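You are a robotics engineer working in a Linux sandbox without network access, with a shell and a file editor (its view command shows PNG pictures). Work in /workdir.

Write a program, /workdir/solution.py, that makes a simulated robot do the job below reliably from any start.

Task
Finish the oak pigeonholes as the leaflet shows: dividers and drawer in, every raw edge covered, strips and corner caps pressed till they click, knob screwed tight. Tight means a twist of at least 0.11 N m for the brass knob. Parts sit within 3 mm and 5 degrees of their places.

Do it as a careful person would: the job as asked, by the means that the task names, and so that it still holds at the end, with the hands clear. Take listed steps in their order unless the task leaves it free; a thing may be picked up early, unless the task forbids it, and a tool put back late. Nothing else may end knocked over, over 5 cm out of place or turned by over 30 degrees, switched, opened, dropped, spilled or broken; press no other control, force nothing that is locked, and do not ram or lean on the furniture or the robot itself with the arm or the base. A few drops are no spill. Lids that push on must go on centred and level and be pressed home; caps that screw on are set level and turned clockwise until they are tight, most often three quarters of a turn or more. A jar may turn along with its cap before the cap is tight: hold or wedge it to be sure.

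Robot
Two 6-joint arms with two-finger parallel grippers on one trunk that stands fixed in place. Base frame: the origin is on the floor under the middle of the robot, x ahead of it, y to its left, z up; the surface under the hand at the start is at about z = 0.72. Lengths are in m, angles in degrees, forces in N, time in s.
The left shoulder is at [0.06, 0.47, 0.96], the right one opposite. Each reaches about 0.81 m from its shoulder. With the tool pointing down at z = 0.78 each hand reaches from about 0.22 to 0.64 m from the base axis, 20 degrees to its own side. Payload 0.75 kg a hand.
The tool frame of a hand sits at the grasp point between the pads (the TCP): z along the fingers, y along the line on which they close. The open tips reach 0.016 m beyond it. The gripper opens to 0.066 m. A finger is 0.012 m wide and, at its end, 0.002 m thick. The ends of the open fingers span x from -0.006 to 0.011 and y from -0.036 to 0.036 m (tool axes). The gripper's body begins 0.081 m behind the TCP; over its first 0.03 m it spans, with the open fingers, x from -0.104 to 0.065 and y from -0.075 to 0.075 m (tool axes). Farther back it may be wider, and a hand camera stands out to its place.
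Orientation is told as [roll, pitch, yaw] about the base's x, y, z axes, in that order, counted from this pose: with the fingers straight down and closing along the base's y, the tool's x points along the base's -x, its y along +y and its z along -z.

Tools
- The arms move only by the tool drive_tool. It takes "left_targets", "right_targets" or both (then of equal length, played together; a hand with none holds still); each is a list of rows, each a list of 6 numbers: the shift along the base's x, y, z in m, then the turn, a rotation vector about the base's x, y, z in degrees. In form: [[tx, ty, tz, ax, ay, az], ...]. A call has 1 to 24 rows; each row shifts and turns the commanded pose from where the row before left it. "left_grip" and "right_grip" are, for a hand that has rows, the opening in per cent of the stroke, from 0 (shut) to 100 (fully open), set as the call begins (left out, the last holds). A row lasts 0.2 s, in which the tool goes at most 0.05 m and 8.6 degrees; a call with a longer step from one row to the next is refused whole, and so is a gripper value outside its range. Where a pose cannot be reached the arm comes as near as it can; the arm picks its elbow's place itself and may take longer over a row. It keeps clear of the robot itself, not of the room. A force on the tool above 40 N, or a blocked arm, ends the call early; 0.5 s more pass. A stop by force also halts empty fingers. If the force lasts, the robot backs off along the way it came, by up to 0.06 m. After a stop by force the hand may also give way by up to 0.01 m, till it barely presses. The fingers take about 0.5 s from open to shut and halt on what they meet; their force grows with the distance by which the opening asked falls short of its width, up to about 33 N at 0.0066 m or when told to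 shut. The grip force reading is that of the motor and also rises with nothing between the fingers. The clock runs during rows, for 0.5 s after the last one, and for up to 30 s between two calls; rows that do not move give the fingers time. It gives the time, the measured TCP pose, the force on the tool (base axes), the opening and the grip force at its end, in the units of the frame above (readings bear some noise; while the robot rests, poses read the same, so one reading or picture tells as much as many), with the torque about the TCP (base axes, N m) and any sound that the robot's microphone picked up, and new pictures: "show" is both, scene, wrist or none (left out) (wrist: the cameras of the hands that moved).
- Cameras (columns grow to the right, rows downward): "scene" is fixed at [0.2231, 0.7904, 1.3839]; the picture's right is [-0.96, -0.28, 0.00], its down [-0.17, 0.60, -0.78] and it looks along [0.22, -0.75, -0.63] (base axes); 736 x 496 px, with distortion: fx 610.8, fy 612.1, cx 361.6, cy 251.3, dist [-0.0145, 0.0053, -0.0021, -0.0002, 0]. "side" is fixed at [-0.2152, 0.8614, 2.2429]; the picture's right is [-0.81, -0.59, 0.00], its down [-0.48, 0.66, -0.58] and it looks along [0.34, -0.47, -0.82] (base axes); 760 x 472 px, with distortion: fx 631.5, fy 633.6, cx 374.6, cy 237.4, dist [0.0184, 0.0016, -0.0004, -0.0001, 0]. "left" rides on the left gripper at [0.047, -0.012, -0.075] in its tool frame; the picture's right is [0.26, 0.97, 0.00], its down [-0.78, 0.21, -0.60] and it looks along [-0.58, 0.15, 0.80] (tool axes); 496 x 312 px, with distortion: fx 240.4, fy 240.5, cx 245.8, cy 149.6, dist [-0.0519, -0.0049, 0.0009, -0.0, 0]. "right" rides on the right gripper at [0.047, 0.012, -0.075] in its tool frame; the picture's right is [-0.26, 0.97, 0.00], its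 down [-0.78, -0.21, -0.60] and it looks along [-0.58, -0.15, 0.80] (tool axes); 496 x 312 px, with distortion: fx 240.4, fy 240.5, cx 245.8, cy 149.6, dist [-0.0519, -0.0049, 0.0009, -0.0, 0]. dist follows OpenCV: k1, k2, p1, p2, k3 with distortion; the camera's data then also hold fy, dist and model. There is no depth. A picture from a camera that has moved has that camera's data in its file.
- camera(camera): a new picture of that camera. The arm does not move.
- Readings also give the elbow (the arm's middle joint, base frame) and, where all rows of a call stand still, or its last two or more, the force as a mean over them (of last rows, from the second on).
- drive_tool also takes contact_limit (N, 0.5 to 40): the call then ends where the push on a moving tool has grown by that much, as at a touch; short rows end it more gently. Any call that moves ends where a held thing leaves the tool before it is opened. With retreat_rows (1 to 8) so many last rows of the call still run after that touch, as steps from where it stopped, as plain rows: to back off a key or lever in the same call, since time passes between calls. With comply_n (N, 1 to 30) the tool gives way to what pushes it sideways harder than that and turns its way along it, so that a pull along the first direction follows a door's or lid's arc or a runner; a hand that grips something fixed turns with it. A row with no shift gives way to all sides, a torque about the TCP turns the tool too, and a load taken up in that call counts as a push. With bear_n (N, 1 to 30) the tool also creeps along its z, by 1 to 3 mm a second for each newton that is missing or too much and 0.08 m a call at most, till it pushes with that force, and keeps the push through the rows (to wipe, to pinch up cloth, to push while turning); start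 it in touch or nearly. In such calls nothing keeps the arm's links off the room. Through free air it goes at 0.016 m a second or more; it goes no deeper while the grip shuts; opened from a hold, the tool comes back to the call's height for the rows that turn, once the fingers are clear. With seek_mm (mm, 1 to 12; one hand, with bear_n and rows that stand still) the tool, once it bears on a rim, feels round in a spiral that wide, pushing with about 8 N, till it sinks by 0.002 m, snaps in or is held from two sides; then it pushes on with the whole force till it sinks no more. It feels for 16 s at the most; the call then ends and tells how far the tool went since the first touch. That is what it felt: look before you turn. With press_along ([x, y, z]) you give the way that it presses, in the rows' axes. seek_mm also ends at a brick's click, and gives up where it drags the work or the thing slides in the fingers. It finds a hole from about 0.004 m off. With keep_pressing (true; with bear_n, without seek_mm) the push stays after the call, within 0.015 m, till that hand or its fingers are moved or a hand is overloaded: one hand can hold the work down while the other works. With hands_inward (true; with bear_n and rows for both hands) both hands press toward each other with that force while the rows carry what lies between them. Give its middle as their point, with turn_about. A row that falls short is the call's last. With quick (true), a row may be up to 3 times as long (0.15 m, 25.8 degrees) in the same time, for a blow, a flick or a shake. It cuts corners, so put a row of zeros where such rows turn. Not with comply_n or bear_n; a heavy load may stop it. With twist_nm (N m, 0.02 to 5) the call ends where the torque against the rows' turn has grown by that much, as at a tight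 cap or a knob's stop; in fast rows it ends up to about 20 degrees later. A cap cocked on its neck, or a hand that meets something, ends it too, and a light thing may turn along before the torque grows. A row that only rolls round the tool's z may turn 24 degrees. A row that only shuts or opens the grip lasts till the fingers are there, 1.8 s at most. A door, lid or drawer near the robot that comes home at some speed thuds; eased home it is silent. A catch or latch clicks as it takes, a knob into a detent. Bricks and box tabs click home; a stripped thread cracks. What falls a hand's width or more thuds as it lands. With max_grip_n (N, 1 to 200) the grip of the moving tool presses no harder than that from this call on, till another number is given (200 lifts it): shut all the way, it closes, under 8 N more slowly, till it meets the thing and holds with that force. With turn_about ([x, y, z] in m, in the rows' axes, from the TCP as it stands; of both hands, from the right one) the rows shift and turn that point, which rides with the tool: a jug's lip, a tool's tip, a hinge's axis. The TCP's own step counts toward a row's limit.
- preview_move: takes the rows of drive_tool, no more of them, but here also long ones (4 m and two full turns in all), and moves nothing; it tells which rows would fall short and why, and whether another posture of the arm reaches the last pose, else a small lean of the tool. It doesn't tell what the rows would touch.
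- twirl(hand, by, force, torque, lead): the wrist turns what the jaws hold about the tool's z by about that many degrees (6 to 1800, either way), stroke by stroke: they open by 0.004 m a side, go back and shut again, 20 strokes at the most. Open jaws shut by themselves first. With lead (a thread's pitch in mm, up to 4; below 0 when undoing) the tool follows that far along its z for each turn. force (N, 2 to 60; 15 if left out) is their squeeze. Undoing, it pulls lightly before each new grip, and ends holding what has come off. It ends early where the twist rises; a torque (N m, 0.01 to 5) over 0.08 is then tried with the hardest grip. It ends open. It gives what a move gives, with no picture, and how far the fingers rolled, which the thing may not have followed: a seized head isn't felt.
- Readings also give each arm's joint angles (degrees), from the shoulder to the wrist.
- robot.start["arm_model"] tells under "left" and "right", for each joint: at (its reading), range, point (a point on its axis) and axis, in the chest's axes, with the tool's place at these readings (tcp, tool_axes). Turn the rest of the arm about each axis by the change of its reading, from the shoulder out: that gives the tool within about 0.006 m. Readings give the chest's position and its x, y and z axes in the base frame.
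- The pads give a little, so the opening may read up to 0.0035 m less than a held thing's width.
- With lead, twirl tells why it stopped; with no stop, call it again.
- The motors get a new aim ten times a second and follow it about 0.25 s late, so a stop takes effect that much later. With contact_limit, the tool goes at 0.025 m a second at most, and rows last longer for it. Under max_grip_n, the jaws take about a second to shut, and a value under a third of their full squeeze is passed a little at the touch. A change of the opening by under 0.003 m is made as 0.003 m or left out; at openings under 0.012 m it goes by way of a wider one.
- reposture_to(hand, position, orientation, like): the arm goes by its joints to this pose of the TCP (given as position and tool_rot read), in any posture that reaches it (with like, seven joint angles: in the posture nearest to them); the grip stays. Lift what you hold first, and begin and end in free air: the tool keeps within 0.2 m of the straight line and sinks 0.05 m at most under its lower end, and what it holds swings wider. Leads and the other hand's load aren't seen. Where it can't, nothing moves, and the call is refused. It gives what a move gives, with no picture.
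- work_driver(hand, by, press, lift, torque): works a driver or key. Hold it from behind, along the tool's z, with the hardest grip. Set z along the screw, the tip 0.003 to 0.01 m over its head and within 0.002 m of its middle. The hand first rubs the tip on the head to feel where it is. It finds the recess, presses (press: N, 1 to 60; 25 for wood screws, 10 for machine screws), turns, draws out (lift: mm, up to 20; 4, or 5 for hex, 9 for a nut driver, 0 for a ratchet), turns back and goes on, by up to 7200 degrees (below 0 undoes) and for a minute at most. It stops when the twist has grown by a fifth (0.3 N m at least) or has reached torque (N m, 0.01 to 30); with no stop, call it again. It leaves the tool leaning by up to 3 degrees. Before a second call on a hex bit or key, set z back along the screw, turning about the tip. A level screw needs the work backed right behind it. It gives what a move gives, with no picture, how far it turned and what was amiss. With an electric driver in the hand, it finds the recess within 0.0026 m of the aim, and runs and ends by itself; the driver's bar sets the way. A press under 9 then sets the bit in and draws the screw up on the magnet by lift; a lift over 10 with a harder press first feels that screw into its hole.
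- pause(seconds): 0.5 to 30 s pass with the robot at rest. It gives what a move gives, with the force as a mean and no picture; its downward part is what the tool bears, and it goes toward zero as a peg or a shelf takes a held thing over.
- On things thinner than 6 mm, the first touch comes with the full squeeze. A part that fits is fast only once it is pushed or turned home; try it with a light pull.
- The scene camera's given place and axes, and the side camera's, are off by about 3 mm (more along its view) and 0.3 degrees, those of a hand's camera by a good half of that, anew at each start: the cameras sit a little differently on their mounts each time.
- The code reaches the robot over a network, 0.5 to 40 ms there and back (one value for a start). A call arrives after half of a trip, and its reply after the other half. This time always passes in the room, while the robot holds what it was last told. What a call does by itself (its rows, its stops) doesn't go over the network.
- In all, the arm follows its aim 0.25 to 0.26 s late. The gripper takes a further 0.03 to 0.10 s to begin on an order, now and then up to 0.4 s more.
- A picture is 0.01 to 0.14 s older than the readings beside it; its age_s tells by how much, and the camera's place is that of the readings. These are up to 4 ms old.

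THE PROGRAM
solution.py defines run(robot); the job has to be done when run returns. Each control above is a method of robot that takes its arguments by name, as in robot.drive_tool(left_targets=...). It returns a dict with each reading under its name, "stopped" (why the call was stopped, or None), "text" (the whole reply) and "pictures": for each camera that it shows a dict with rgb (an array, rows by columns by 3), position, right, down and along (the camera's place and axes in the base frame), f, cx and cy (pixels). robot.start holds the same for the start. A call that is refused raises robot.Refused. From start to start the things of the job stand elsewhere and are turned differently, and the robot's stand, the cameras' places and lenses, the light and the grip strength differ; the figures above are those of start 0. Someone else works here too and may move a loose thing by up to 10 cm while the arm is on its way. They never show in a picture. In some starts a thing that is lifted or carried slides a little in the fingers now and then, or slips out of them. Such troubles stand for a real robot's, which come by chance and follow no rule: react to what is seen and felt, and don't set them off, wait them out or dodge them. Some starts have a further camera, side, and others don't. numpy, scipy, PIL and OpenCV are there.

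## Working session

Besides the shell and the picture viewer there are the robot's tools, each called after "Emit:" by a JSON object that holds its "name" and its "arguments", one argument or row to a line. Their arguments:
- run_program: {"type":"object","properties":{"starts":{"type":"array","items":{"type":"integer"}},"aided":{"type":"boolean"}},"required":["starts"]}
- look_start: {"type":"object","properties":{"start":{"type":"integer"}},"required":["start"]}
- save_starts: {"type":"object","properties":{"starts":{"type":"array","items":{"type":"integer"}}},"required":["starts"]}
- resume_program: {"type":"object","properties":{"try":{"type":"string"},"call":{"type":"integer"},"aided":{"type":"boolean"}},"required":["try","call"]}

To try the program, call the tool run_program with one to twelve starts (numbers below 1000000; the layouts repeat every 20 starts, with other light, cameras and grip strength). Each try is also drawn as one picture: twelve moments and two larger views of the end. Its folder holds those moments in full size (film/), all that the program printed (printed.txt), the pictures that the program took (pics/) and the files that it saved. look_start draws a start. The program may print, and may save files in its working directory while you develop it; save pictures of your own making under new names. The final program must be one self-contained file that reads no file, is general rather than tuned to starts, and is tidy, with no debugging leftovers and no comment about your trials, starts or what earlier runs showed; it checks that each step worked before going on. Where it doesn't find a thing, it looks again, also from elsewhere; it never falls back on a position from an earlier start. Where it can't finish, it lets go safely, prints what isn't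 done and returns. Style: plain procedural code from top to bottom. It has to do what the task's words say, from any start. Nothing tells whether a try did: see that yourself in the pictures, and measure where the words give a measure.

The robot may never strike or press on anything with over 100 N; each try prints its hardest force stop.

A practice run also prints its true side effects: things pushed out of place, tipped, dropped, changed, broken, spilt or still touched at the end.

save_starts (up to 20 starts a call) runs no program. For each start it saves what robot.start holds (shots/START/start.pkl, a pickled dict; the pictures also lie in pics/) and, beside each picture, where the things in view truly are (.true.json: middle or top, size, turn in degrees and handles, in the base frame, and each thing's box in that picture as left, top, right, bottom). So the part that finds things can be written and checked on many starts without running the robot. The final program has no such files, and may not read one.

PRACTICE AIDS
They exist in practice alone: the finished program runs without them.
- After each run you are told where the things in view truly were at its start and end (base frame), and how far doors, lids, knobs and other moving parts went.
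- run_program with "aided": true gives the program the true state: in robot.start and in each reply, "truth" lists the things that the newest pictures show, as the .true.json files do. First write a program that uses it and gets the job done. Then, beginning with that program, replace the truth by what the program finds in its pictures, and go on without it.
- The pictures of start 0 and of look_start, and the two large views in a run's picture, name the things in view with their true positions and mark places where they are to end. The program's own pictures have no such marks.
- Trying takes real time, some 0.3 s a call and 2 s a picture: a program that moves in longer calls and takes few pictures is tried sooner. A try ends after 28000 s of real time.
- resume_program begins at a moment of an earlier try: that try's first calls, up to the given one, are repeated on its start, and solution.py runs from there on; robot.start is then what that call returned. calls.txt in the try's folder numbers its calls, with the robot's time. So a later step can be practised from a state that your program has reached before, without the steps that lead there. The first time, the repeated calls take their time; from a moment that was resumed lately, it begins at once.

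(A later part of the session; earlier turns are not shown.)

View /workdir/tmp/m.png

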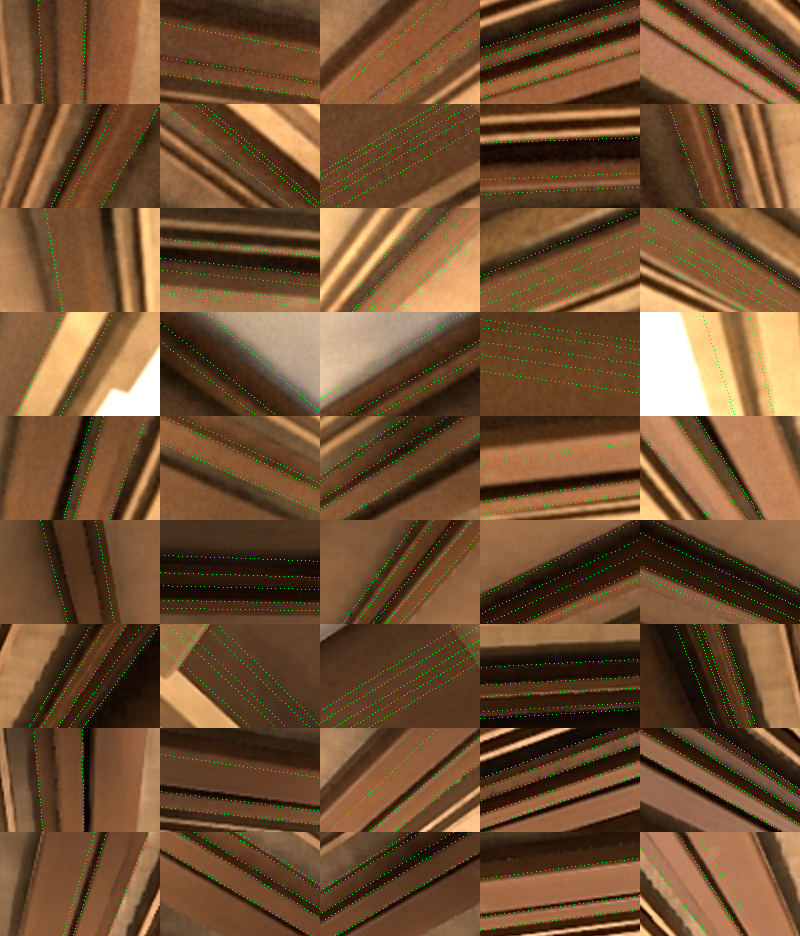

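```bash
cd /workdir; wc -l src/*.py dev/*.py; cat src/h_job.py
```

```text
    68 src/a_head.py
    65 src/b_paint.py
   150 src/b_shapes.py
   237 src/c_vision.py
    67 src/c_wsearch.py
   153 src/c_xfallen.py
    76 src/d_kin.py
   164 src/e_track.py
   116 src/f_move.py
   193 src/g_plan.py
   667 src/h_job.py
    34 dev/ba.py
    25 dev/base.py
    30 dev/common.py
    79 dev/harness.py
    45 dev/kitp.py
    32 dev/lib0.py
     4 dev/mk.py
    12 dev/mont.py
     5 dev/rd.py
    22 dev/view.py
  2244 total


# ---------------------------------------------------------------- getting about and looking

TRAVEL_HEIGHT = 135.0
PARKED = {"left": tool_at((-90, 330, 210), 0), "right": tool_at((-90, -330, 210), 0)}
CARCASS_PLAY = spread(0.6, 0.6, 0.1, 0.02, 0.02, 0.15)
IN_NEST = spread(0.4, 0.4, 0.15, 0.2, 0.2, 0.6)
ASTRAY = spread(3, 3, 0.3, 0.2, 0.2, 3)


def travel_pose(cell, arm, T):
    """The pose above T at which the hand and its load pass over everything, drawn in if that is far out."""
    lowest = apply(T, TIP)[2]
    if arm["held"]:
        part = cell["parts"][arm["held"]]
        lowest = min(lowest, apply(T @ arm["grasp"], (0, 0, -part["foot"][2]))[2],
                     apply(T @ arm["grasp"], part["shape"]["points"])[:, 2].min() + 10)
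    T = raised(T, max(TRAVEL_HEIGHT - lowest, 0))
    way = to_shoulder(arm, T)
    return pose(*way[:2] * max(1 - 578 / np.linalg.norm(way), 0)) @ T


def way_to(cell, arm, target):
    """Poses up, across and down to the target on which the wrist neither straightens nor runs out of turn, or None."""
    up, over = travel_pose(cell, arm, tool_pose(arm)), travel_pose(cell, arm, target)
    for higher, (gone, turned, spin) in product((0, 70), ((0.5, 0.5, 0), (0.8, 0, 0), (0.2, 1, 0), (0.5, 0.5, 180))):
        via = shifted(shifted(up, gap(over, up) * np.repeat((gone, turned), 3)), (0, 0, higher, 0, 0, spin))
        way = [up, via, over, target] if higher or spin or gone != turned else [up, over, target]
        try:
            joint_path(arm, way, 35, 7)
        except Trouble:
            continue
        return way
    return None


def travel(cell, arm, target, **options):
    """Takes the hand over everything to the target."""
    for _ in range(3):
        way = way_to(cell, arm, target)
        if way is None:
            break
        move(cell, arm, *way, **options)
        if np.linalg.norm(gap(target, tool_pose(arm))[:3]) < 12:
            return
    raise Trouble(f"the {arm['hand']} hand doesn't get to {np.round(target[:3, 3])}")


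def call_up(cell, hand):
    """Gives one arm, with the other parked out of its way."""
    for other, arm in cell["arms"].items():
        if other != hand and np.linalg.norm(gap(PARKED[other], tool_pose(arm))[:3]) > 30:
            travel(cell, arm, PARKED[other])
    cell["arms"][hand]["cov"][BASE, BASE] += CARCASS_PLAY
    return cell["arms"][hand]


def look(cell, arm, at_carcass=False):
    """Takes a picture and corrects the hand and its load by it; gives the view, or None if nothing fitted."""
    view, held = picture_from(cell, arm), {one["held"] for one in cell["arms"].values()}
    known = [name for name in cell["bodies"] if name not in cell["loose"] | held]
    good = at_carcass and locate_hand(cell, arm, view, ["carcass"] + cell["fitted"])
    good = good or locate_hand(cell, arm, view, known)
    if arm["held"]:
        locate_held(cell, arm, view)
    SNAP(cell)
    return view if good else None


def see_part(cell, arm, view, name, prior):
    """Corrects a part's pose from a hand's view: True if it is there, False if not, None if it is out of sight."""
    T, fitted, shown = fit_body(cell["bodies"], view, tool_pose(arm) @ arm["mount"], name, cell["bodies"][name][1], prior)
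    NOTE("see", name, gap(T, cell["bodies"][name][1]), fitted, shown)
    if shown < 12:
        return None
    if fitted > 0.45 * shown:
        place_body(cell, name, T)
    return fitted > (0.45 if name in cell["loose"] else 0.25) * shown


# ---------------------------------------------------------------- searching for a part

NEAR, FAR = np.array([-31.0, 0.0, 66.0]), np.array([-95.0, 0.0, 200.0])
BOARD_SPOTS = [(0, -280), (0, 280), (0, -60), (0, 60), (0, -480), (0, 480)]
OUT_OF_SIGHT = pose(z=-500)


def survey(cell, point, sight, spins, tilts):
    """Views of a point from several sides, each with the point at the given place in the tool's frame."""
    arm = call_up(cell, "left" if point[1] > 0 else "right")
    heading = np.degrees(np.arctan2(*-to_shoulder(arm, tool_at(point, 0))[1::-1]))
    for spin in spins:
        for back, tilt, lean in product((1, 1.6), tilts, (0, 15, 30, -15, 45)):
            spot = pose(*point, heading, -lean) @ pose(yaw=spin, pitch=-tilt) @ DOWN @ pose(*-back * sight)
            if (reaches(arm, spot) and all(hand_is_clear(cell["bodies"], raised(spot, z), 66) for z in (-8, 30))
                    and way_to(cell, arm, spot)):
                travel(cell, arm, spot, grip=66)
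                view = look(cell, arm)
                if view:
                    yield view, tool_pose(arm) @ arm["mount"]
                break


def search_standing(cell, part, centre, facing):
    """Looks about a spot for a divider or the drawer, which may have been moved but still stands."""
    name = part["name"]
    for view, camera in survey(cell, (*centre, part["foot"][2]), FAR, (0, -50, 50), (0,)):
        found, most = None, 20
        for T in likely_poses(view, camera, part["shape"], pose(*centre, part["foot"][2]), 130, 5):
            T, fitted, shown = fit_body(cell["bodies"], view, camera, name, T, ASTRAY)
            NOTE("search", name, to_step(T), fitted, shown)
            merit = fitted * (1.15 if T[:3, 0] @ facing > 0 else 1.0)
            if fitted > 0.55 * shown and merit > most:
                found, most = T, merit
        if found is not None:
            return found
    return None


def search_fallen(cell, part, centre):
    """Looks about a spot for a strip, a cap or the knob, first from afar and then from close by."""
    def clues(*how):
        return [add_clues(view, camera, cell["bodies"], part) for view, camera in survey(cell, *how)]

    views = clues((*centre, 40), FAR, (0, -70, 70), (0,))
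    if len(views) < 2:
        return None
    rough, odds = rough_pose(views, part, centre, 220)
    NOTE("rough", part["name"], to_step(rough), odds, len(views))
    if odds < 0.5:
        return None
    views += clues(rough[:3, 3], NEAR, (0, -70, -140, 70, 140), (22, 0))
    T, odds = fallen_pose(views, part, rough_pose(views, part, rough[:2, 3], 30 + part["size"][0] / 2)[0])
    NOTE("fallen", part["name"], T[:3, 3], Rotation.from_matrix(T[:3, :3]).as_euler("ZYX", degrees=True), odds, len(views))
    return T if odds > 0.3 else None


def search(cell, name):
    """Finds a part that is missing: near where it was last, else anywhere on the board."""
    part, last = cell["parts"][name], cell["bodies"][name][1]
    cell["loose"].add(name)
    place_body(cell, name, OUT_OF_SIGHT)
    for centre in [last[:2, 3]] + sorted(BOARD_SPOTS, key=lambda spot: np.linalg.norm(spot - last[:2, 3])):
        small = part["kind"] in SMALL
        T = search_fallen(cell, part, centre) if small else search_standing(cell, part, centre, last[:3, 0])
        if T is not None:
            break
    else:
        raise Trouble(f"the {name} is nowhere to be seen")
    # A small part that has dropped back into a slot or hole sits exactly there.
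    places = [other[key] for other in cell["parts"].values() if small and other["size"] == part["size"]
              for key in ("nest", "home")]
    for place, turn in product(places, part["turns"]):
        off = to_step(inv(place @ pose(yaw=turn)) @ T)
        if part["kind"] == "strip" and np.all(np.abs(off) < (2.5, 2.5, 2, 20, 1.5, 1.5)):
            T = place @ pose(yaw=turn)
            cell["loose"].discard(name)
    place_body(cell, name, T)
    CHECK(cell, "found " + name)


def is_in_place(cell, arm, part):
    """Looks whether a small part that the hand has just left is still there; searches for it if not."""
    name, T = part["name"], cell["bodies"][part["name"]][1]
    view = look(cell, arm, True)
    if not view:
        return True
    view = add_clues(view, tool_pose(arm) @ arm["mount"], without(cell["bodies"], name), part)
    merit, area = cover(patches([view], part, T @ HEAD, 4000), part, T)
    NOTE("in place", name, merit / area, area)
    if merit > 0.3 * area:
        return True
    search(cell, name)
    off = to_step(inv(T) @ cell["bodies"][name][1])
    return np.linalg.norm(off[:3]) < 3 and cell["bodies"][name][1][2, 2] > 0.96


# ---------------------------------------------------------------- taking a part

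GRASP_PLAY = {None: (0.5, 0.3, 0.4, 1.2, 1.0, 0.8), "strip": (0.5, 0.3, 0.4, 1.2, 0.25, 0.8),
              "drawer": (0.5, 0.7, 0.4, 3.0, 1.0, 0.8)}
PAD_GIVE = 1.1


def still_there(cell, arm, name):
    """Looks whether the part, and the loose things about it, are where they were thought to be."""
    view = look(cell, arm)
    if not view:
        return None
    for other in [name] + sorted(cell["loose"] - {name}):
        prior = ASTRAY if other in cell["loose"] else IN_NEST
        if not lies_fallen(cell, other) and see_part(cell, arm, view, other, prior) is False:
            search(cell, other)
            return False
    return True


def hold(cell, arm, part, plan, doubt):
    """Notes how the part sits in the shut fingers, which centre it and turn it square to their faces."""
    name = part["name"]
    off = to_step(pose(*-TIP) @ inv(tool_pose(arm)) @ cell["bodies"][name][1] @ inv(plan["grasp"]) @ pose(*TIP))
    arm["grasp"] = arm["grasped"] = pose(*TIP) @ from_step(off * (1, 0, 1, 0, 1, 0)) @ pose(*-TIP) @ plan["grasp"]
    arm["held"], arm["play"] = name, doubt ** 2 * spread(*GRASP_PLAY.get(part["kind"], GRASP_PLAY[None]))
    cell["loose"].discard(name)


def take(cell, arm, part, plan):
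    """Picks the part up; tells whether that worked."""
    name, fallen = part["name"], lies_fallen(cell, part["name"])

    def above(height):
        T = cell["bodies"][name][1] @ inv(plan["grasp"])
        return pose(*height * np.cross(T[:3, 1], np.cross((0, 0, 1), T[:3, 1]))) @ T

    high = above(plan["depth"] + 35)
    travel(cell, arm, raised(high, max(115 - apply(high, TIP)[2], 0)), grip=plan["opening"])
    for height, stride in ((plan["depth"] + 14, 15), (0, 7)):
        if still_there(cell, arm, name) is False:
            return False
        move(cell, arm, above(height), stride=stride)
    look(cell, arm)
    if np.linalg.norm(gap(above(0), tool_pose(arm))[:3]) > 1.0:
        move(cell, arm, above(0))
    for deeper in (0.3, 0.8, 1.3):
        if gap(tool_pose(arm), above(0))[2] > 0.5:
            move(cell, arm, above(-deeper))
    set_grip(cell, arm, 0)
    NOTE("grip", name, arm["width"], "of", plan["width"], gap(tool_pose(arm), above(0)))
    if abs(arm["width"] + PAD_GIVE - plan["width"]) > 1.3:
        set_grip(cell, arm, plan["opening"])
        move(cell, arm, above(plan["depth"] + 20), stride=10)
        if part["kind"] in SMALL:
            search(cell, name)
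        return False
    hold(cell, arm, part, plan, 2.5 if fallen else 1)
    move(cell, arm, raised(tool_pose(arm), 20), stride=5)
    return True


# ---------------------------------------------------------------- handing a part over

MEETING_SPOTS = np.array(list(product((-130, -60), (-90, 0, 90), (210, 250, 290))), float)
STAND_OFF = 70.0


def meeting_pose(cell, part, giving, taking):
    """A pose of the part in mid-air at which both hands hold it with ease and both cameras see the carcass, or None."""
    poses = np.tile(np.eye(4), (len(MEETING_SPOTS), 1500, 1, 1))
    poses[..., :3, :3], poses[..., :3, 3] = Rotation.random(1500, 0).as_matrix(), MEETING_SPOTS[:, None]
    poses = poses.reshape(-1, 4, 4)
    cost = 99.0 * (poses[:, 2, 3] - np.abs(poses[:, 2, 0]) * part["size"][0] / 2 < TRAVEL_HEIGHT)
    for plan in giving, taking:
        arm, tools = cell["arms"][plan["hand"]], poses @ inv(plan["grasp"])
        wrists, cameras = tools[:, :3, :3] @ WRIST + tools[:, :3, 3], tools @ arm["mount"]
        shoulder = apply(arm["base"], arm["geometry"]["points"][1])
        sight = (0, 0, RIM) - cameras[:, :3, 3]
        cost += 6 * (1 - np.sum(sight * cameras[:, :3, 2], 1) / np.linalg.norm(sight, axis=1))
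        cost += ((np.linalg.norm(wrists - shoulder, axis=1) - 440) / 120) ** 2
        cost += 99 * ((wrists[:, 2] < 200) | ((wrists[:, 1] - poses[:, 1, 3]) * np.sign(shoulder[1]) < 80))
    giver, taker = cell["arms"][giving["hand"]], cell["arms"][taking["hand"]]
    for index in np.argsort(cost)[:min(np.sum(cost < 9), 600)]:
        giver_at, taker_at = (poses[index] @ inv(plan["grasp"]) for plan in (giving, taking))
        if (all(reaches(arm, T) and reaches(arm, T @ pose(z=-STAND_OFF)) and hand_is_clear(cell["bodies"], raised(T, -25), 40)
                for arm, T in ((giver, giver_at), (taker, taker_at)))
                and way_to(cell, giver, giver_at) and way_to(cell, taker, taker_at @ pose(z=-STAND_OFF))):
            NOTE("meet", cost[index], to_step(poses[index]))
            return poses[index]
    return None


def hand_over(cell, part, giving, taking):
    """Passes the held part to the other hand; tells whether that one has it."""
    giver, taker = cell["arms"][giving["hand"]], cell["arms"][taking["hand"]]

    def before(distance):
        return cell["bodies"][part["name"]][1] @ inv(taking["grasp"]) @ pose(z=-distance)

    move(cell, giver, travel_pose(cell, giver, tool_pose(giver)))
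    look(cell, giver)
    meeting = meeting_pose(cell, part, {**giving, "grasp": giver["grasp"]}, taking)
    if meeting is None:
        raise Trouble(f"the hands can't meet to turn the {part['name']} over")
    travel(cell, giver, meeting @ inv(giver["grasp"]))
    look(cell, giver)
    travel(cell, taker, before(STAND_OFF), grip=taking["width"] + OPEN_TO_TAKE)
    for distance in (22, 0):
        look(cell, taker)
        move(cell, taker, before(distance), stride=8)
    look(cell, taker)
    for _ in range(2):
        if np.linalg.norm(gap(before(0), tool_pose(taker))[:3]) > 1.0:
            move(cell, taker, before(0))
    set_grip(cell, taker, 0)
    NOTE("taken over", taker["width"], gap(tool_pose(taker), before(0)))
    hold(cell, taker, part, taking, 2.5)
    giver["held"] = None
    set_grip(cell, giver, giving["width"] + OPEN_TO_TAKE)
    move(cell, giver, tool_pose(giver) @ pose(z=-STAND_OFF), stride=10)
    travel(cell, giver, PARKED[giver["hand"]])
    look(cell, taker)


# ---------------------------------------------------------------- putting a part in

SHIFTS = [(0, 0), (-1.2, -0.6), (0.8, 0.8), (-1.5, 0.8), (1, -1.2), (-2.5, -1.5), (0, 0), (-1, 1.5), (-3, 0)]
DETOURS = [(0, 0, 0), (0.4, 1.2, 0), (0.8, 2, 0), (0, -1.2, 0), (0.8, 1.2, 0.4), (0.8, 1.2, -0.4), (1.6, 2.8, 0),
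           (-0.8, 0.6, 0), (0, -2.2, 0)]


def entry_tool(arm, part, plan, *where):
    return entry_pose(part, plan, *where) @ inv(arm["grasp"])
< truncated lines 336-377 >
..._in(cell, part, plan))
    return depth_in(cell, part, plan) > part["entered"][1]


def rock_in(cell, arm, part, plan):
    """Rocks the held strip across its slot, so that it drops in; tells whether the slot holds it from both sides."""
    for _ in range(3):
        play = 0.0
        for side in (1, -1):
            guide(cell, arm, part, plan, (1, 2.3 * side, -part["loose"]), (0.8, 1.2 * side, -3), stride=1.5)
            play += side * off_middle(cell, part, plan)[1]
        NOTE("rocked", part["name"], play, off_middle(cell, part, plan), depth_in(cell, part, plan))
        if play < 2.8 and depth_in(cell, part, plan) > 3.2:
            guide(cell, arm, part, plan, (0, 0, -part["loose"]), (0, 0, -2))
            return True
    return False


def lower(cell, arm, part, plan, goal, tries):
    """Lets the part down its hole to a depth; where it catches, it is eased up, looked at and led a little aside."""
    aside, caught = np.zeros(3), 0
    while caught < tries and depth_in(cell, part, plan) < goal - 1.5:
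        depth = depth_in(cell, part, plan)
        if caught and depth > 12:
            guide(cell, arm, part, plan, (0, 0.5, -max(depth - 4, 11)), (0, 0, 1.5))
            arm["cov"][BASE, BASE] += CARCASS_PLAY
            look(cell, arm, True)
            aside = np.array([0, 0.5, 0])
        # A long panel runs truest along the side that leads.
        detour = DETOURS[(caught + (part["size"][0] > 100 and 9 < depth < 20)) % len(DETOURS)]
        detour = np.multiply(detour, min(part["size"][1] / 16, part["loose"] / 12, 1))
        miss = np.clip(off_middle(cell, part, plan) - aside, (-2, -2, -0.5), (2, 2, 0.5))
        aside = detour - 0.5 * miss * (1, 1, part["loose"] > 20)
        aim = min(depth + (6 if depth < 24 or caught else 25), goal + 0.5)
        push = 1 if depth < 9 else 2 * (caught > 2 and depth > 24)
        guide(cell, arm, part, plan, (*aside[:2], -aim, 0, 0, aside[2]), (0, 0, -push), stride=5)
        caught = caught + 1 if depth_in(cell, part, plan) < depth + 0.4 * (aim - depth) else 0
    return caught < tries


def press_held(cell, arm, part, plan):
    """Presses the held part harder and harder until it clicks; tells whether it is well down in its hole."""
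    for force in (8, 12, 16) if part["kind"] == "cap" else (9, 14, 20):
        if "snap" not in cell["heard"]:
            guide(cell, arm, part, plan, (0, 0, -part["travel"]), (0, 0, -force))
    down = "snap" in cell["heard"] or depth_in(cell, part, plan) > part["travel"] - 2.5
    NOTE("pressed", part["name"], force, cell["heard"], off_middle(cell, part, plan), depth_in(cell, part, plan))
    guide(cell, arm, part, plan, (0, 0, -part["travel"]), (0, 0, 0))
    return down


def pressing_pose(arm, point):
    """The tool's pose with the edge of its fingertips on a point, leaning no more than the arm's reach demands."""
    way = -to_shoulder(arm, tool_at(point, 0))
    for lean in range(10, 50, 5):
        T = pose(*point, np.degrees(np.arctan2(way[1], way[0])), -lean) @ DOWN @ pose(*-TIP_EDGE)
        if np.linalg.norm(to_shoulder(arm, T)) < EASY_REACH:
            break
    return T


def press_home(cell, arm, part, seat):
    """Presses on the part's top with the shut fingers; tells whether it clicked or, if it has no catch, is down."""
    clicks = part["kind"] != "drawer"
    for along in {"strip": (0, 0.3, -0.3), "cap": (0,), "drawer": (0.15, -0.15)}[part["kind"]]:
        spot = pressing_pose(arm, apply(seat, (along * part["size"][0], 0, 0)))
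        travel(cell, arm, raised(spot, 22), grip=0)
        look(cell, arm, True)
        move(cell, arm, raised(spot, 3), stride=6)
        for force in (10, 15, 21, 27) if clicks else (3, 7, 12):
            bear(cell, arm, (spot, (0, 0, -force)), point=TIP_EDGE)
            NOTE("press", force, gap(tool_pose(arm), spot), cell["reply"][arm["hand"] + "_force"])
            home = "snap" in cell["heard"] if clicks else gap(tool_pose(arm), spot)[2] < 1.8
            if home:
                break
        bear(cell, arm, (raised(spot, 2), (0, 0, 0)), (raised(spot, 18), (0, 0, 0)), point=TIP_EDGE, stride=6)
        if home:
            return True
    return False


def leave(cell, arm, part, plan):
    """Opens the fingers and lifts the hand off the part."""
    widths = part["size"][1] + np.array([26, 18, OPEN_TO_LEAVE])
    others = without(cell["bodies"], part["name"])
    set_grip(cell, arm, next((width for width in widths if hand_is_clear(others, tool_pose(arm), width)), widths[-1]))
    arm["held"] = None
    place_body(cell, part["name"], raised(plan["seat"], (part["travel"] - part["loose"]) * (part["kind"] in SMALL)))
    move(cell, arm, raised(tool_pose(arm), plan["depth"] + 14), stride=10)


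def stand_down(cell, arm, part, plan):
    """Stands the held part on the board."""
    travel(cell, arm, raised(plan["seat"], 100) @ inv(arm["grasp"]))
    for height, stride in ((25, 15), (5, 6)):
        look(cell, arm)
        move(cell, arm, raised(plan["seat"], height) @ inv(arm["grasp"]), stride=stride)
    bear(cell, arm, (raised(plan["seat"], -1) @ inv(arm["grasp"]), (0, 0, -1)))
    leave(cell, arm, part, plan)
    cell["loose"].add(part["name"])


def seat_held(cell, arm, part, plan):
    """Takes the part that has entered its hole as far down as it is to go; tells whether it may be let go."""
    if part["loose"] > 20:
        if not lower(cell, arm, part, plan, part["loose"], 20) and depth_in(cell, part, plan) < part["loose"] - 5:
            raise Trouble(f"the {part['name']} sticks")
        for push in (2, 0) if part["kind"] == "divider" else (0,):
            guide(cell, arm, part, plan, (0, 0, -part["loose"]), (0, 0, -push))
    elif part["kind"] in CLICKING and plan["final"]:
        return press_held(cell, arm, part, plan) or part["kind"] == "strip"
    elif part["kind"] == "cap":
        guide(cell, arm, part, plan, (0, 0, -4.5), (0, 0, 0))
    return True


def insert(cell, arm, part, plan):
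    """Puts the held part into the plan's seat and leaves it there."""
    arm["cov"][BASE, BASE] += CARCASS_PLAY
    travel(cell, arm, travel_pose(cell, arm, entry_tool(arm, part, plan, 0, 0, 20, 1, 1)))
    look(cell, arm, True)
    for shift in SHIFTS:
        if enter(cell, arm, part, plan, shift) and seat_held(cell, arm, part, plan):
            return leave(cell, arm, part, plan)
        guide(cell, arm, part, plan, (0, 0, 15), (0, 0, 0), stride=4)
    raise Trouble(f"the {part['name']} doesn't go in")


def carry(cell, part):
    """Takes the part a leg of its way home; gives the plan by which it was put down, or None if it didn't get there."""
    name, start = part["name"], cell["bodies"][part["name"]][1]
    lifting = plan = plan_carry(cell, part)
    if not plan and lies_fallen(cell, name):
        lifting, plan = next(plan_hand_over(cell, part), (None, None))
    if not plan:
        raise Trouble(f"no hand can take the {name} to its place")
    NOTE("PLAN", name, lifting["dev"], plan["dev"], plan["final"])
    try:
        if not take(cell, call_up(cell, lifting["hand"]), part, lifting):
            return None
        if lifting is not plan:
            hand_over(cell, part, lifting, plan)
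        cell["heard"] = ""
        (stand_down if plan["place"] is STAND else insert)(cell, cell["arms"][plan["hand"]], part, plan)
    except Slipped as trouble:
        print(trouble)
        for arm in cell["arms"].values():
            arm["held"] = None
        if part["kind"] not in SMALL:
            place_body(cell, name, start)
        search(cell, name)
        return None
    return plan


def fit_part(cell, part):
    """Takes a part home, by way of the other hand where one doesn't reach."""
    name = part["name"]
    for _ in range(8):
        plan = carry(cell, part)
        if not plan:
            continue
        arm = cell["arms"][plan["hand"]]
        if part["kind"] in CLICKING and "snap" in cell["heard"]:
            twin = next(other for other in cell["parts"].values() if other["home"] is plan["place"])
            twin["home"], part["home"] = part["home"], twin["home"]
        elif not plan["final"] or part["kind"] in SMALL and not is_in_place(cell, arm, part):
            CHECK(cell, "staged " + name)
            continue
        elif part["kind"] in ("cap", "strip", "drawer") and not press_home(cell, arm, part, plan["seat"]):
            continue
        place_body(cell, name, plan["seat"])
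        cell["loose"].discard(name)
        cell["fitted"].append(name)
        return
    raise Trouble(f"the {name} doesn't get home")


# ---------------------------------------------------------------- the knob

STROKE, KNOB_OPENING = 176.0, 38.0
FREE_TURN = 5.75 * 360
TIGHT_READING = 0.25


def roll(cell, arm, angle, pace, sink=0.0, **options):
    """Turns the last joint alone, with the aim lowered by some mm meanwhile; gives the angle turned and the reply."""
    start, before = arm["aim"], arm["joints"][5]
    aims = [raised(start, -sink) @ pose(yaw=yaw) for yaw in np.linspace(0, angle, int(np.ceil(abs(angle) / pace)) + 1)]
    reply = send(cell, arm, aims + [start @ pose(yaw=angle)], **options)
    return abs(arm["joints"][5] - before), reply


def nip_up(cell, arm):
    """Turns the gripped knob degree by degree; tells whether the twist rose to that of a tight knob."""
    twists = []
    for _ in range(30):
        twists.append(roll(cell, arm, 1.0, 1.0)[1][arm["hand"] + "_ft_torque"][2])
        NOTE("nip", arm["joints"][5], twists[-1], cell["heard"])
        if twists[-1] > TIGHT_READING or np.sum(np.array(twists) > 0.8 * TIGHT_READING) > 7:
            return True
    return False


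def tighten_knob(cell):
    """Turns the knob clockwise stroke by stroke, slowly toward the end of its thread, until it is tight."""
    home = cell["parts"]["knob"]["home"]

    def tool(yaw, height):
        return pose(*home[:2, 3], RIM + STRIP_HEAD + height, yaw) @ DOWN @ pose(z=-TIP[2])

    arm = call_up(cell, min(cell["arms"], key=lambda hand: np.linalg.norm(to_shoulder(cell["arms"][hand], home @ DOWN))))
    ahead = np.degrees(np.arctan2(*-to_shoulder(arm, tool(0, 0))[1::-1]))
    travel(cell, arm, tool(ahead, 45), grip=KNOB_OPENING + 8)
    look(cell, arm, True)
    move(cell, arm, tool(ahead + STROKE / 2, 45))
    total, tight = 0.0, False
    for _ in range(26):
        start = tool(ahead + STROKE / 2, max(12 - total / 600, 8.5))
        look(cell, arm, True)
        for _ in range(3):
            if np.any(np.abs(gap(start, tool_pose(arm))[:3]) > (1.3, 1.3, 3)):
                move(cell, arm, start, stride=8)
        set_grip(cell, arm, 0)
        NOTE("knob gripped", total, arm["width"], gap(tool_pose(arm), start), cell["reply"][arm["hand"] + "_ft_torque"])
        if arm["width"] < 20:
            raise Trouble("the knob is not on the drawer")
        before, free = arm["joints"][5], FREE_TURN - total
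        angle, pace, twist = (min(free, STROKE), 8, 0.15) if free > 20 else (STROKE - 30, 2, 0.08)
        turned, reply = roll(cell, arm, angle, pace, 3.0, twist_nm=twist)
        NOTE("knob turned", turned, arm["width"], gap(tool_pose(arm), start), cell["reply"][arm["hand"] + "_ft_torque"], reply["stopped"], cell["heard"])
        total += turned
        tight = bool(reply["stopped"]) and nip_up(cell, arm)
        set_grip(cell, arm, KNOB_OPENING)
        if tight:
            break
        roll(cell, arm, -abs(arm["joints"][5] - before), 8)
    move(cell, arm, raised(tool_pose(arm), 40), stride=10)
    move(cell, arm, tool(ahead, 45))
    view = look(cell, arm, True)
    if view:
        see_part(cell, arm, view, "knob", spread(0.6, 0.6, 3, 0.5, 0.5, 0.5))
    if not tight or cell["bodies"]["knob"][1][2, 3] > home[2, 3] + 4.5:
        raise Trouble("the knob doesn't screw down tight")


# ---------------------------------------------------------------- the job

def find_start(cell):
    """Finds the kit with the fixed cameras, then each hand with its own."""
    pictures = {name: picture for name, picture in cell["reply"]["pictures"].items() if name not in cell["arms"]}
    for swing in (0, -30, 25, None):
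        kits = (find_kit(cell["bodies"], picture) for picture in pictures.values())
        kit = next((kit for kit in kits if kit is not None), None)
        if kit is not None:
            break
        if swing is None:
            raise Trouble("the kit is nowhere to be seen")
        for arm in cell["arms"].values():
            move(cell, arm, forward(arm["geometry"], np.array([swing, 0, 85, 0, 85, swing]))[0])
        pictures = {name: cell["robot"].camera(camera=name)["pictures"][name] for name in pictures}
    for arm in cell["arms"].values():
        arm["base"] = inv(kit)
        move(cell, arm, PARKED[arm["hand"]])
    for (hand, arm), side in zip(cell["arms"].items(), (1, -1)):
        seen = 0
        for x, y, yaw in ((-120, 200, -30), (-90, 330, 0), (-130, 260, -15), (-60, 280, -50), (-90, 330, 0)):
            move(cell, arm, tool_at((x, side * y, 200), side * yaw))
            seen += look(cell, arm) is not None
            if seen == 2:
                break
        else:
            raise Trouble(f"the {hand} hand's camera doesn't find the kit")


def let_go(cell, arm):
    """Frees a hand: a part that isn't in a hole is first set down on the board."""
    if arm["held"]:
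        part = cell["parts"][arm["held"]]
        if apply(tool_pose(arm) @ arm["grasp"], (0, 0, -part["foot"][2]))[2] > RIM + 2:
            seats = (pose(*STAND[:2, 3], part["foot"][2], yaw) for yaw in (90, -90))
            seat = min(seats, key=lambda T: np.linalg.norm(to_shoulder(arm, T @ inv(arm["grasp"]))))
            return stand_down(cell, arm, part, {"seat": seat, "depth": part["depths"][0]})
    arm["held"] = None
    set_grip(cell, arm, arm["width"] + OPEN_TO_LEAVE)


def run(robot):
    parts = kit_parts()
    cell = {"robot": robot, "reply": robot.start, "heard": "", "parts": parts, "bodies": kit_bodies(parts),
            "fitted": [], "loose": {"drawer"}, "arms": {hand: new_arm(robot.start, hand) for hand in PARKED}}
    for hand, arm in cell["arms"].items():
        calibrate_mount(arm, robot.start["pictures"][hand])
    try:
        find_start(cell)
    except (Trouble, robot.Refused) as trouble:
        print(f"Nothing is done: {trouble}.")
        return
    try:
        for part in parts.values():
            fit_part(cell, part)
            CHECK(cell, part["name"])
        tighten_knob(cell)
        print("The pigeonholes are finished.")
    except (Trouble, robot.Refused) as trouble:
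        missing = [name for name in parts if name not in cell["fitted"]]
        print(f"Stopped: {trouble}. Not done: {', '.join(missing + ['tightening the knob'])}.")
        CHECK(cell, "failed")
    for hand, arm in cell["arms"].items():
        try:
            let_go(cell, arm)
            travel(cell, arm, PARKED[hand])
        except (Trouble, robot.Refused) as trouble:
            print(f"The {hand} hand isn't clear: {trouble}.")
```

```bash
cd /workdir; cat src/a_head.py src/c_xfallen.py
```

```text
"""Assembles the oak pigeonholes with two arms, guided by the hand cameras.

Lengths are in mm and poses are 4 x 4 matrices.  The kit frame lies on the
packing board under the middle of the carcass: x toward the carcass's TOP,
z up.  Each picture is matched against a drawing of the kit, which tells where
the camera and the part in the fingers really are.
"""
from itertools import islice, product

import cv2
import numpy as np
from scipy import ndimage, optimize
from scipy.spatial import cKDTree
from scipy.spatial.transform import Rotation


class Trouble(Exception):
    """A step did not work."""


class Slipped(Trouble):
    """The part has left the fingers."""


# ---------------------------------------------------------------- poses

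def pose(x=0.0, y=0.0, z=0.0, yaw=0.0, pitch=0.0, roll=0.0):
    T = np.eye(4)
    T[:3, :3] = Rotation.from_euler("ZYX", [yaw, pitch, roll], degrees=True).as_matrix()
    T[:3, 3] = x, y, z
    return T


def inv(T):
    out = np.eye(4)
    out[:3, :3] = T[:3, :3].T
    out[:3, 3] = -T[:3, :3].T @ T[:3, 3]
    return out


def apply(T, points):
    return np.asarray(points, float) @ T[:3, :3].T + T[:3, 3]


def from_step(v):
    """The pose of a shift (mm) and a rotation vector (degrees)."""
    T = np.eye(4)
    T[:3, :3] = Rotation.from_rotvec(np.radians(v[3:6])).as_matrix()
    T[:3, 3] = v[:3]
    return T


def to_step(T):
    return np.r_[T[:3, 3], np.degrees(Rotation.from_matrix(T[:3, :3]).as_rotvec())]


def step_map(T):
    """Turns a small step in the frame T into the same step in T's parent frame."""
    R = T[:3, :3]
    A = np.zeros((6, 6))
    A[:3, :3] = A[3:, 3:] = R
    A[:3, 3:] = np.radians(np.cross(T[:3, 3], R.T).T)
    return A


def spread(*sigmas):
    return np.diag(np.square(np.array(sigmas, float)))



# ---------------------------------------------------------------- finding a part that has fallen

HUE_AXES = np.array([(0.33, 0.34, 0.33), (1.0, -1.6, 0.6), (0.0, 1.0, -1.0)]).T
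HUES = np.log(COLOURS + 6) @ HUE_AXES
HUE_SPREAD = (0.35, 0.035, 0.16)
LOOKS = {"veneer": (HUES[STRIP] - (0.2, 0, -0.03), (0.45, 0.04, 0.18)),
         "brass": (HUES[BRASS], (0.7, 0.16, 0.35))}
SHADING, SINKING, WEIGHT = 0.3, 0.1, 0.015
HEAD = pose(z=-5)


def add_clues(view, camera, bodies, part):
    """Adds to a view how much more each pixel looks like the part than like the drawing (-1 to 1)."""
    look = "veneer" if part["kind"] == "strip" else "brass"
    rows, columns = np.mgrid[0.5:view["size"][1]:2, 0.5:view["size"][0]:2]
    maps = cast(bodies, camera, rays_of(view, np.c_[columns.ravel(), rows.ravel()]))
    depth, drawn = (cv2.resize(one.reshape(rows.shape).astype(np.float32), view["size"], interpolation=cv2.INTER_NEAREST)
                    for one in maps[:2])
    drawn, free = drawn.astype(int), view["robot"] == 0
    hue = np.log(cv2.GaussianBlur(view["rgb"], (0, 0), 0.8) + 6) @ HUE_AXES
    plain = free & np.isin(drawn, (BOARD, RAW))
    hue -= np.median((hue - HUES[drawn])[plain], 0)
    usual = HUES.copy()
    for paint in np.flatnonzero(np.bincount(drawn[free]) > 2500):
        usual[paint] = np.median(hue[free & (drawn == paint)], 0)
    alien = np.sum(((hue - usual[drawn]) / HUE_SPREAD) ** 2, 2)
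    unlike = np.sum(((hue - LOOKS[look][0]) / LOOKS[look][1]) ** 2, 2)
    same = np.isin(drawn, (*VENEERS, FRONT) if look == "veneer" else BRASSES) | (drawn == NOTHING)
    odds = np.tanh((np.where(same, np.minimum(unlike, 8), np.minimum(alien, 11) - 1) - unlike) / 6)
    light = np.clip((hue[..., 0] - LOOKS[look][0][0]) / 0.3, -1, 1) * (unlike < 8)
    return {**view, "camera": camera, "depth": depth, "odds": (odds * free).astype(np.float32), "light": light * free}


def odds_at(views, points):
    """The summed odds of the views that can see each point."""
    total = 0
    for view in views:
        local = apply(inv(view["camera"]), points.reshape(-1, 3))
        pixels = project(view, local)
        seen = in_frame(view, pixels, 1) & (local[:, 2] > 15) & (local[:, 2] < sample(view["depth"], pixels) + 2)
        total = total + seen * sample(view["odds"], pixels)
    return total.reshape(points.shape[:-1])


def rough_pose(views, part, centre, reach):
    """The pose of the middle of a fallen part's head, with x along a strip, and the mean odds there."""
    grid = np.moveaxis(np.mgrid[-reach:reach:4, -reach:reach:4, -14:130:4], 0, -1) + (*centre[:2], 0)
    odds = ndimage.uniform_filter(odds_at(views, grid), 3 if part["kind"] != "strip" else 1).ravel()
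    grid, length = grid.reshape(-1, 3), part["size"][0]
    if part["kind"] != "strip":
        return pose(*grid[odds.argmax()]), odds.max()
    ends = np.random.default_rng(0).choice(grid[np.argsort(-odds)[:int(3 * length)]], (2, 2000))
    ways = ends[1] - ends[0] + (0.1, 0, 0)
    ways /= np.linalg.norm(ways, axis=1, keepdims=True)
    lines = ends[0][:, None] + ways[:, None] * np.arange(-length, length, 4)[:, None]
    odds = ndimage.uniform_filter1d(odds_at(views, lines), int(length / 4), axis=1, mode="constant")
    best, middle = np.unravel_index(odds.argmax(), odds.shape)
    x, y, z = ways[best]
    return pose(*lines[best, middle], np.degrees(np.arctan2(y, x)), -np.degrees(np.arcsin(z))), odds.max()


def patches(views, part, T, count):
    """Some rays of each view that pass near a part's rough pose, with their clues."""
    half = np.array([part["size"][0] / 2 + 16, 20, 20])
    found = []
    for view in views:
        pixels = np.random.default_rng(0).permutation(np.argwhere(view["robot"] == 0))
        rays = rays_of(view, pixels[:, ::-1].astype(float))
        local = inv(T) @ view["camera"]
        near, far = slabs(local[:3, 3], 1 / (rays @ local[:3, :3].T + 1e-9), -half, half)
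        hit = np.flatnonzero((near.max(1) < far.min(1)) & (near.max(1) > 0))
        rows, columns = pixels[hit[:count]].T
        found.append({"camera": view["camera"], "rays": rays[hit[:count]], "weight": max(len(hit) / count, 1),
                      **{key: view[key][rows, columns] for key in ("depth", "odds", "light")}})
    return found


def cover(clues, part, T):
    """The evidence in the pixels that the part would cover at this pose, and their number."""
    merit, area = 0.0, 1.0
    for clue in clues:
        depth, paint, _ = cast({"part": (part["shape"], T)}, clue["camera"], clue["rays"])
        seen = depth < clue["depth"] + 1
        # Faces that look up are the brighter ones.
        lit = np.select([paint[seen] == STRIP, paint[seen] == STRIP_SIDE], 2 * np.abs(T[2, 2:0:-1]) - 1)
        merit += clue["weight"] * np.sum(clue["odds"][seen] + SHADING * lit * clue["light"][seen])
        area += clue["weight"] * np.sum(seen)
    return merit, area


def solid_map(bodies, part, T):
    """How deep each point about a part's rough pose lies inside a body, on a grid of 1 mm, and the grid's frame."""
    half = np.array([part["size"][0] // 2 + 24, 32, 32])
    frame, deepest = T @ pose(*-half), np.zeros((2 * half).astype(int))
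    points = apply(frame, np.argwhere(deepest == 0))

    def inside(points, lo, hi):
        return np.minimum(points - lo, hi - points).min(1)

    for shape, place in bodies.values():
        local = apply(inv(place), points)
        least, most = local.min(0), local.max(0)
        for lo, hi, _, cuts, _ in shape["blocks"]:
            if np.all(lo < most) and np.all(hi > least):
                within = np.flatnonzero(inside(local, lo, hi) > 0)
                holes = [np.hypot(*(local[within] - top)[:, :2].T) - r for top, r, h, _, _ in shape["drums"] if not h]
                depths = [inside(local[within], lo, hi)] + [-inside(local[within], p, q) for p, q, _ in cuts] + holes
                deepest.flat[within] = np.maximum(deepest.flat[within], np.min(depths, 0))
    return deepest, frame


def best_cover(clues, solids, part, T, area, stride, tries):
    """The pose near T at which the part covers most evidence and rests low without sinking into anything."""
    turn = np.degrees(2 / part["size"][0])
    scale = stride * np.array([1, 1, 1, 7, turn, turn])
    shape = part["shape"]
    points = (shape["points"] - 0.3 * shape["radii"][:, None] * shape["faces"].sum(1))[shape["lottery"] < 300 / len(shape["points"])]

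    def moved(step):
        return T @ HEAD @ from_step(step * scale) @ inv(HEAD)

    def loss(step):
        at = moved(step)
        sunk = ndimage.map_coordinates(solids[0], apply(inv(solids[1]) @ at, points).T, order=1).max()
        return SINKING * max(sunk - 0.3, 0) + WEIGHT * (at @ HEAD)[2, 3] - cover(clues, part, at)[0] / area

    best = optimize.minimize(loss, np.zeros(6), method="Nelder-Mead",
                             options={"initial_simplex": np.eye(7, 6) - 0.15, "maxfev": tries, "adaptive": True})
    return best.fun, moved(best.x)


def fallen_pose(views, bodies, part, rough):
    """The pose of a fallen part, however it lies."""
    if part["kind"] == "strip":
        lies = [pose(roll=roll) for roll in range(0, 360, 45)]
    else:
        lies = [pose(yaw=yaw, pitch=pitch) for pitch in (0, 55, 90, 180) for yaw in range(0, 360 if pitch % 180 else 90, 30)]
    fits = [(0, rough @ lie @ inv(HEAD)) for lie in lies]
    solids = solid_map(bodies, part, rough)
    for keep, rays, stride, tries in ((len(fits), 1000, 3.0, 110), (7, 2500, 2.0, 160), (3, 5000, 1.0, 200)):
        clues = patches(views, part, fits[0][1] @ HEAD, rays)
        area = cover(clues, part, fits[0][1])[1]
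        fits = sorted((best_cover(clues, solids, part, T, area, stride, tries) for _, T in fits[:keep]), key=lambda fit: fit[0])
        NOTE("fits", *[f"{m:.3f}:{np.degrees(np.arctan2(T[2, 1] if part['kind'] == 'strip' else np.hypot(T[2, 0], T[2, 1]), T[2, 2])):.0f}" for m, T in fits[:8]])
    return fits[0][1]


def evidence(views, part, T):
    """The mean odds over the part's outline at this pose, or None if it is out of sight."""
    merit, area = cover(patches(views, part, T @ HEAD, 4000), part, T)
    return merit / area if area > 100 else None
```

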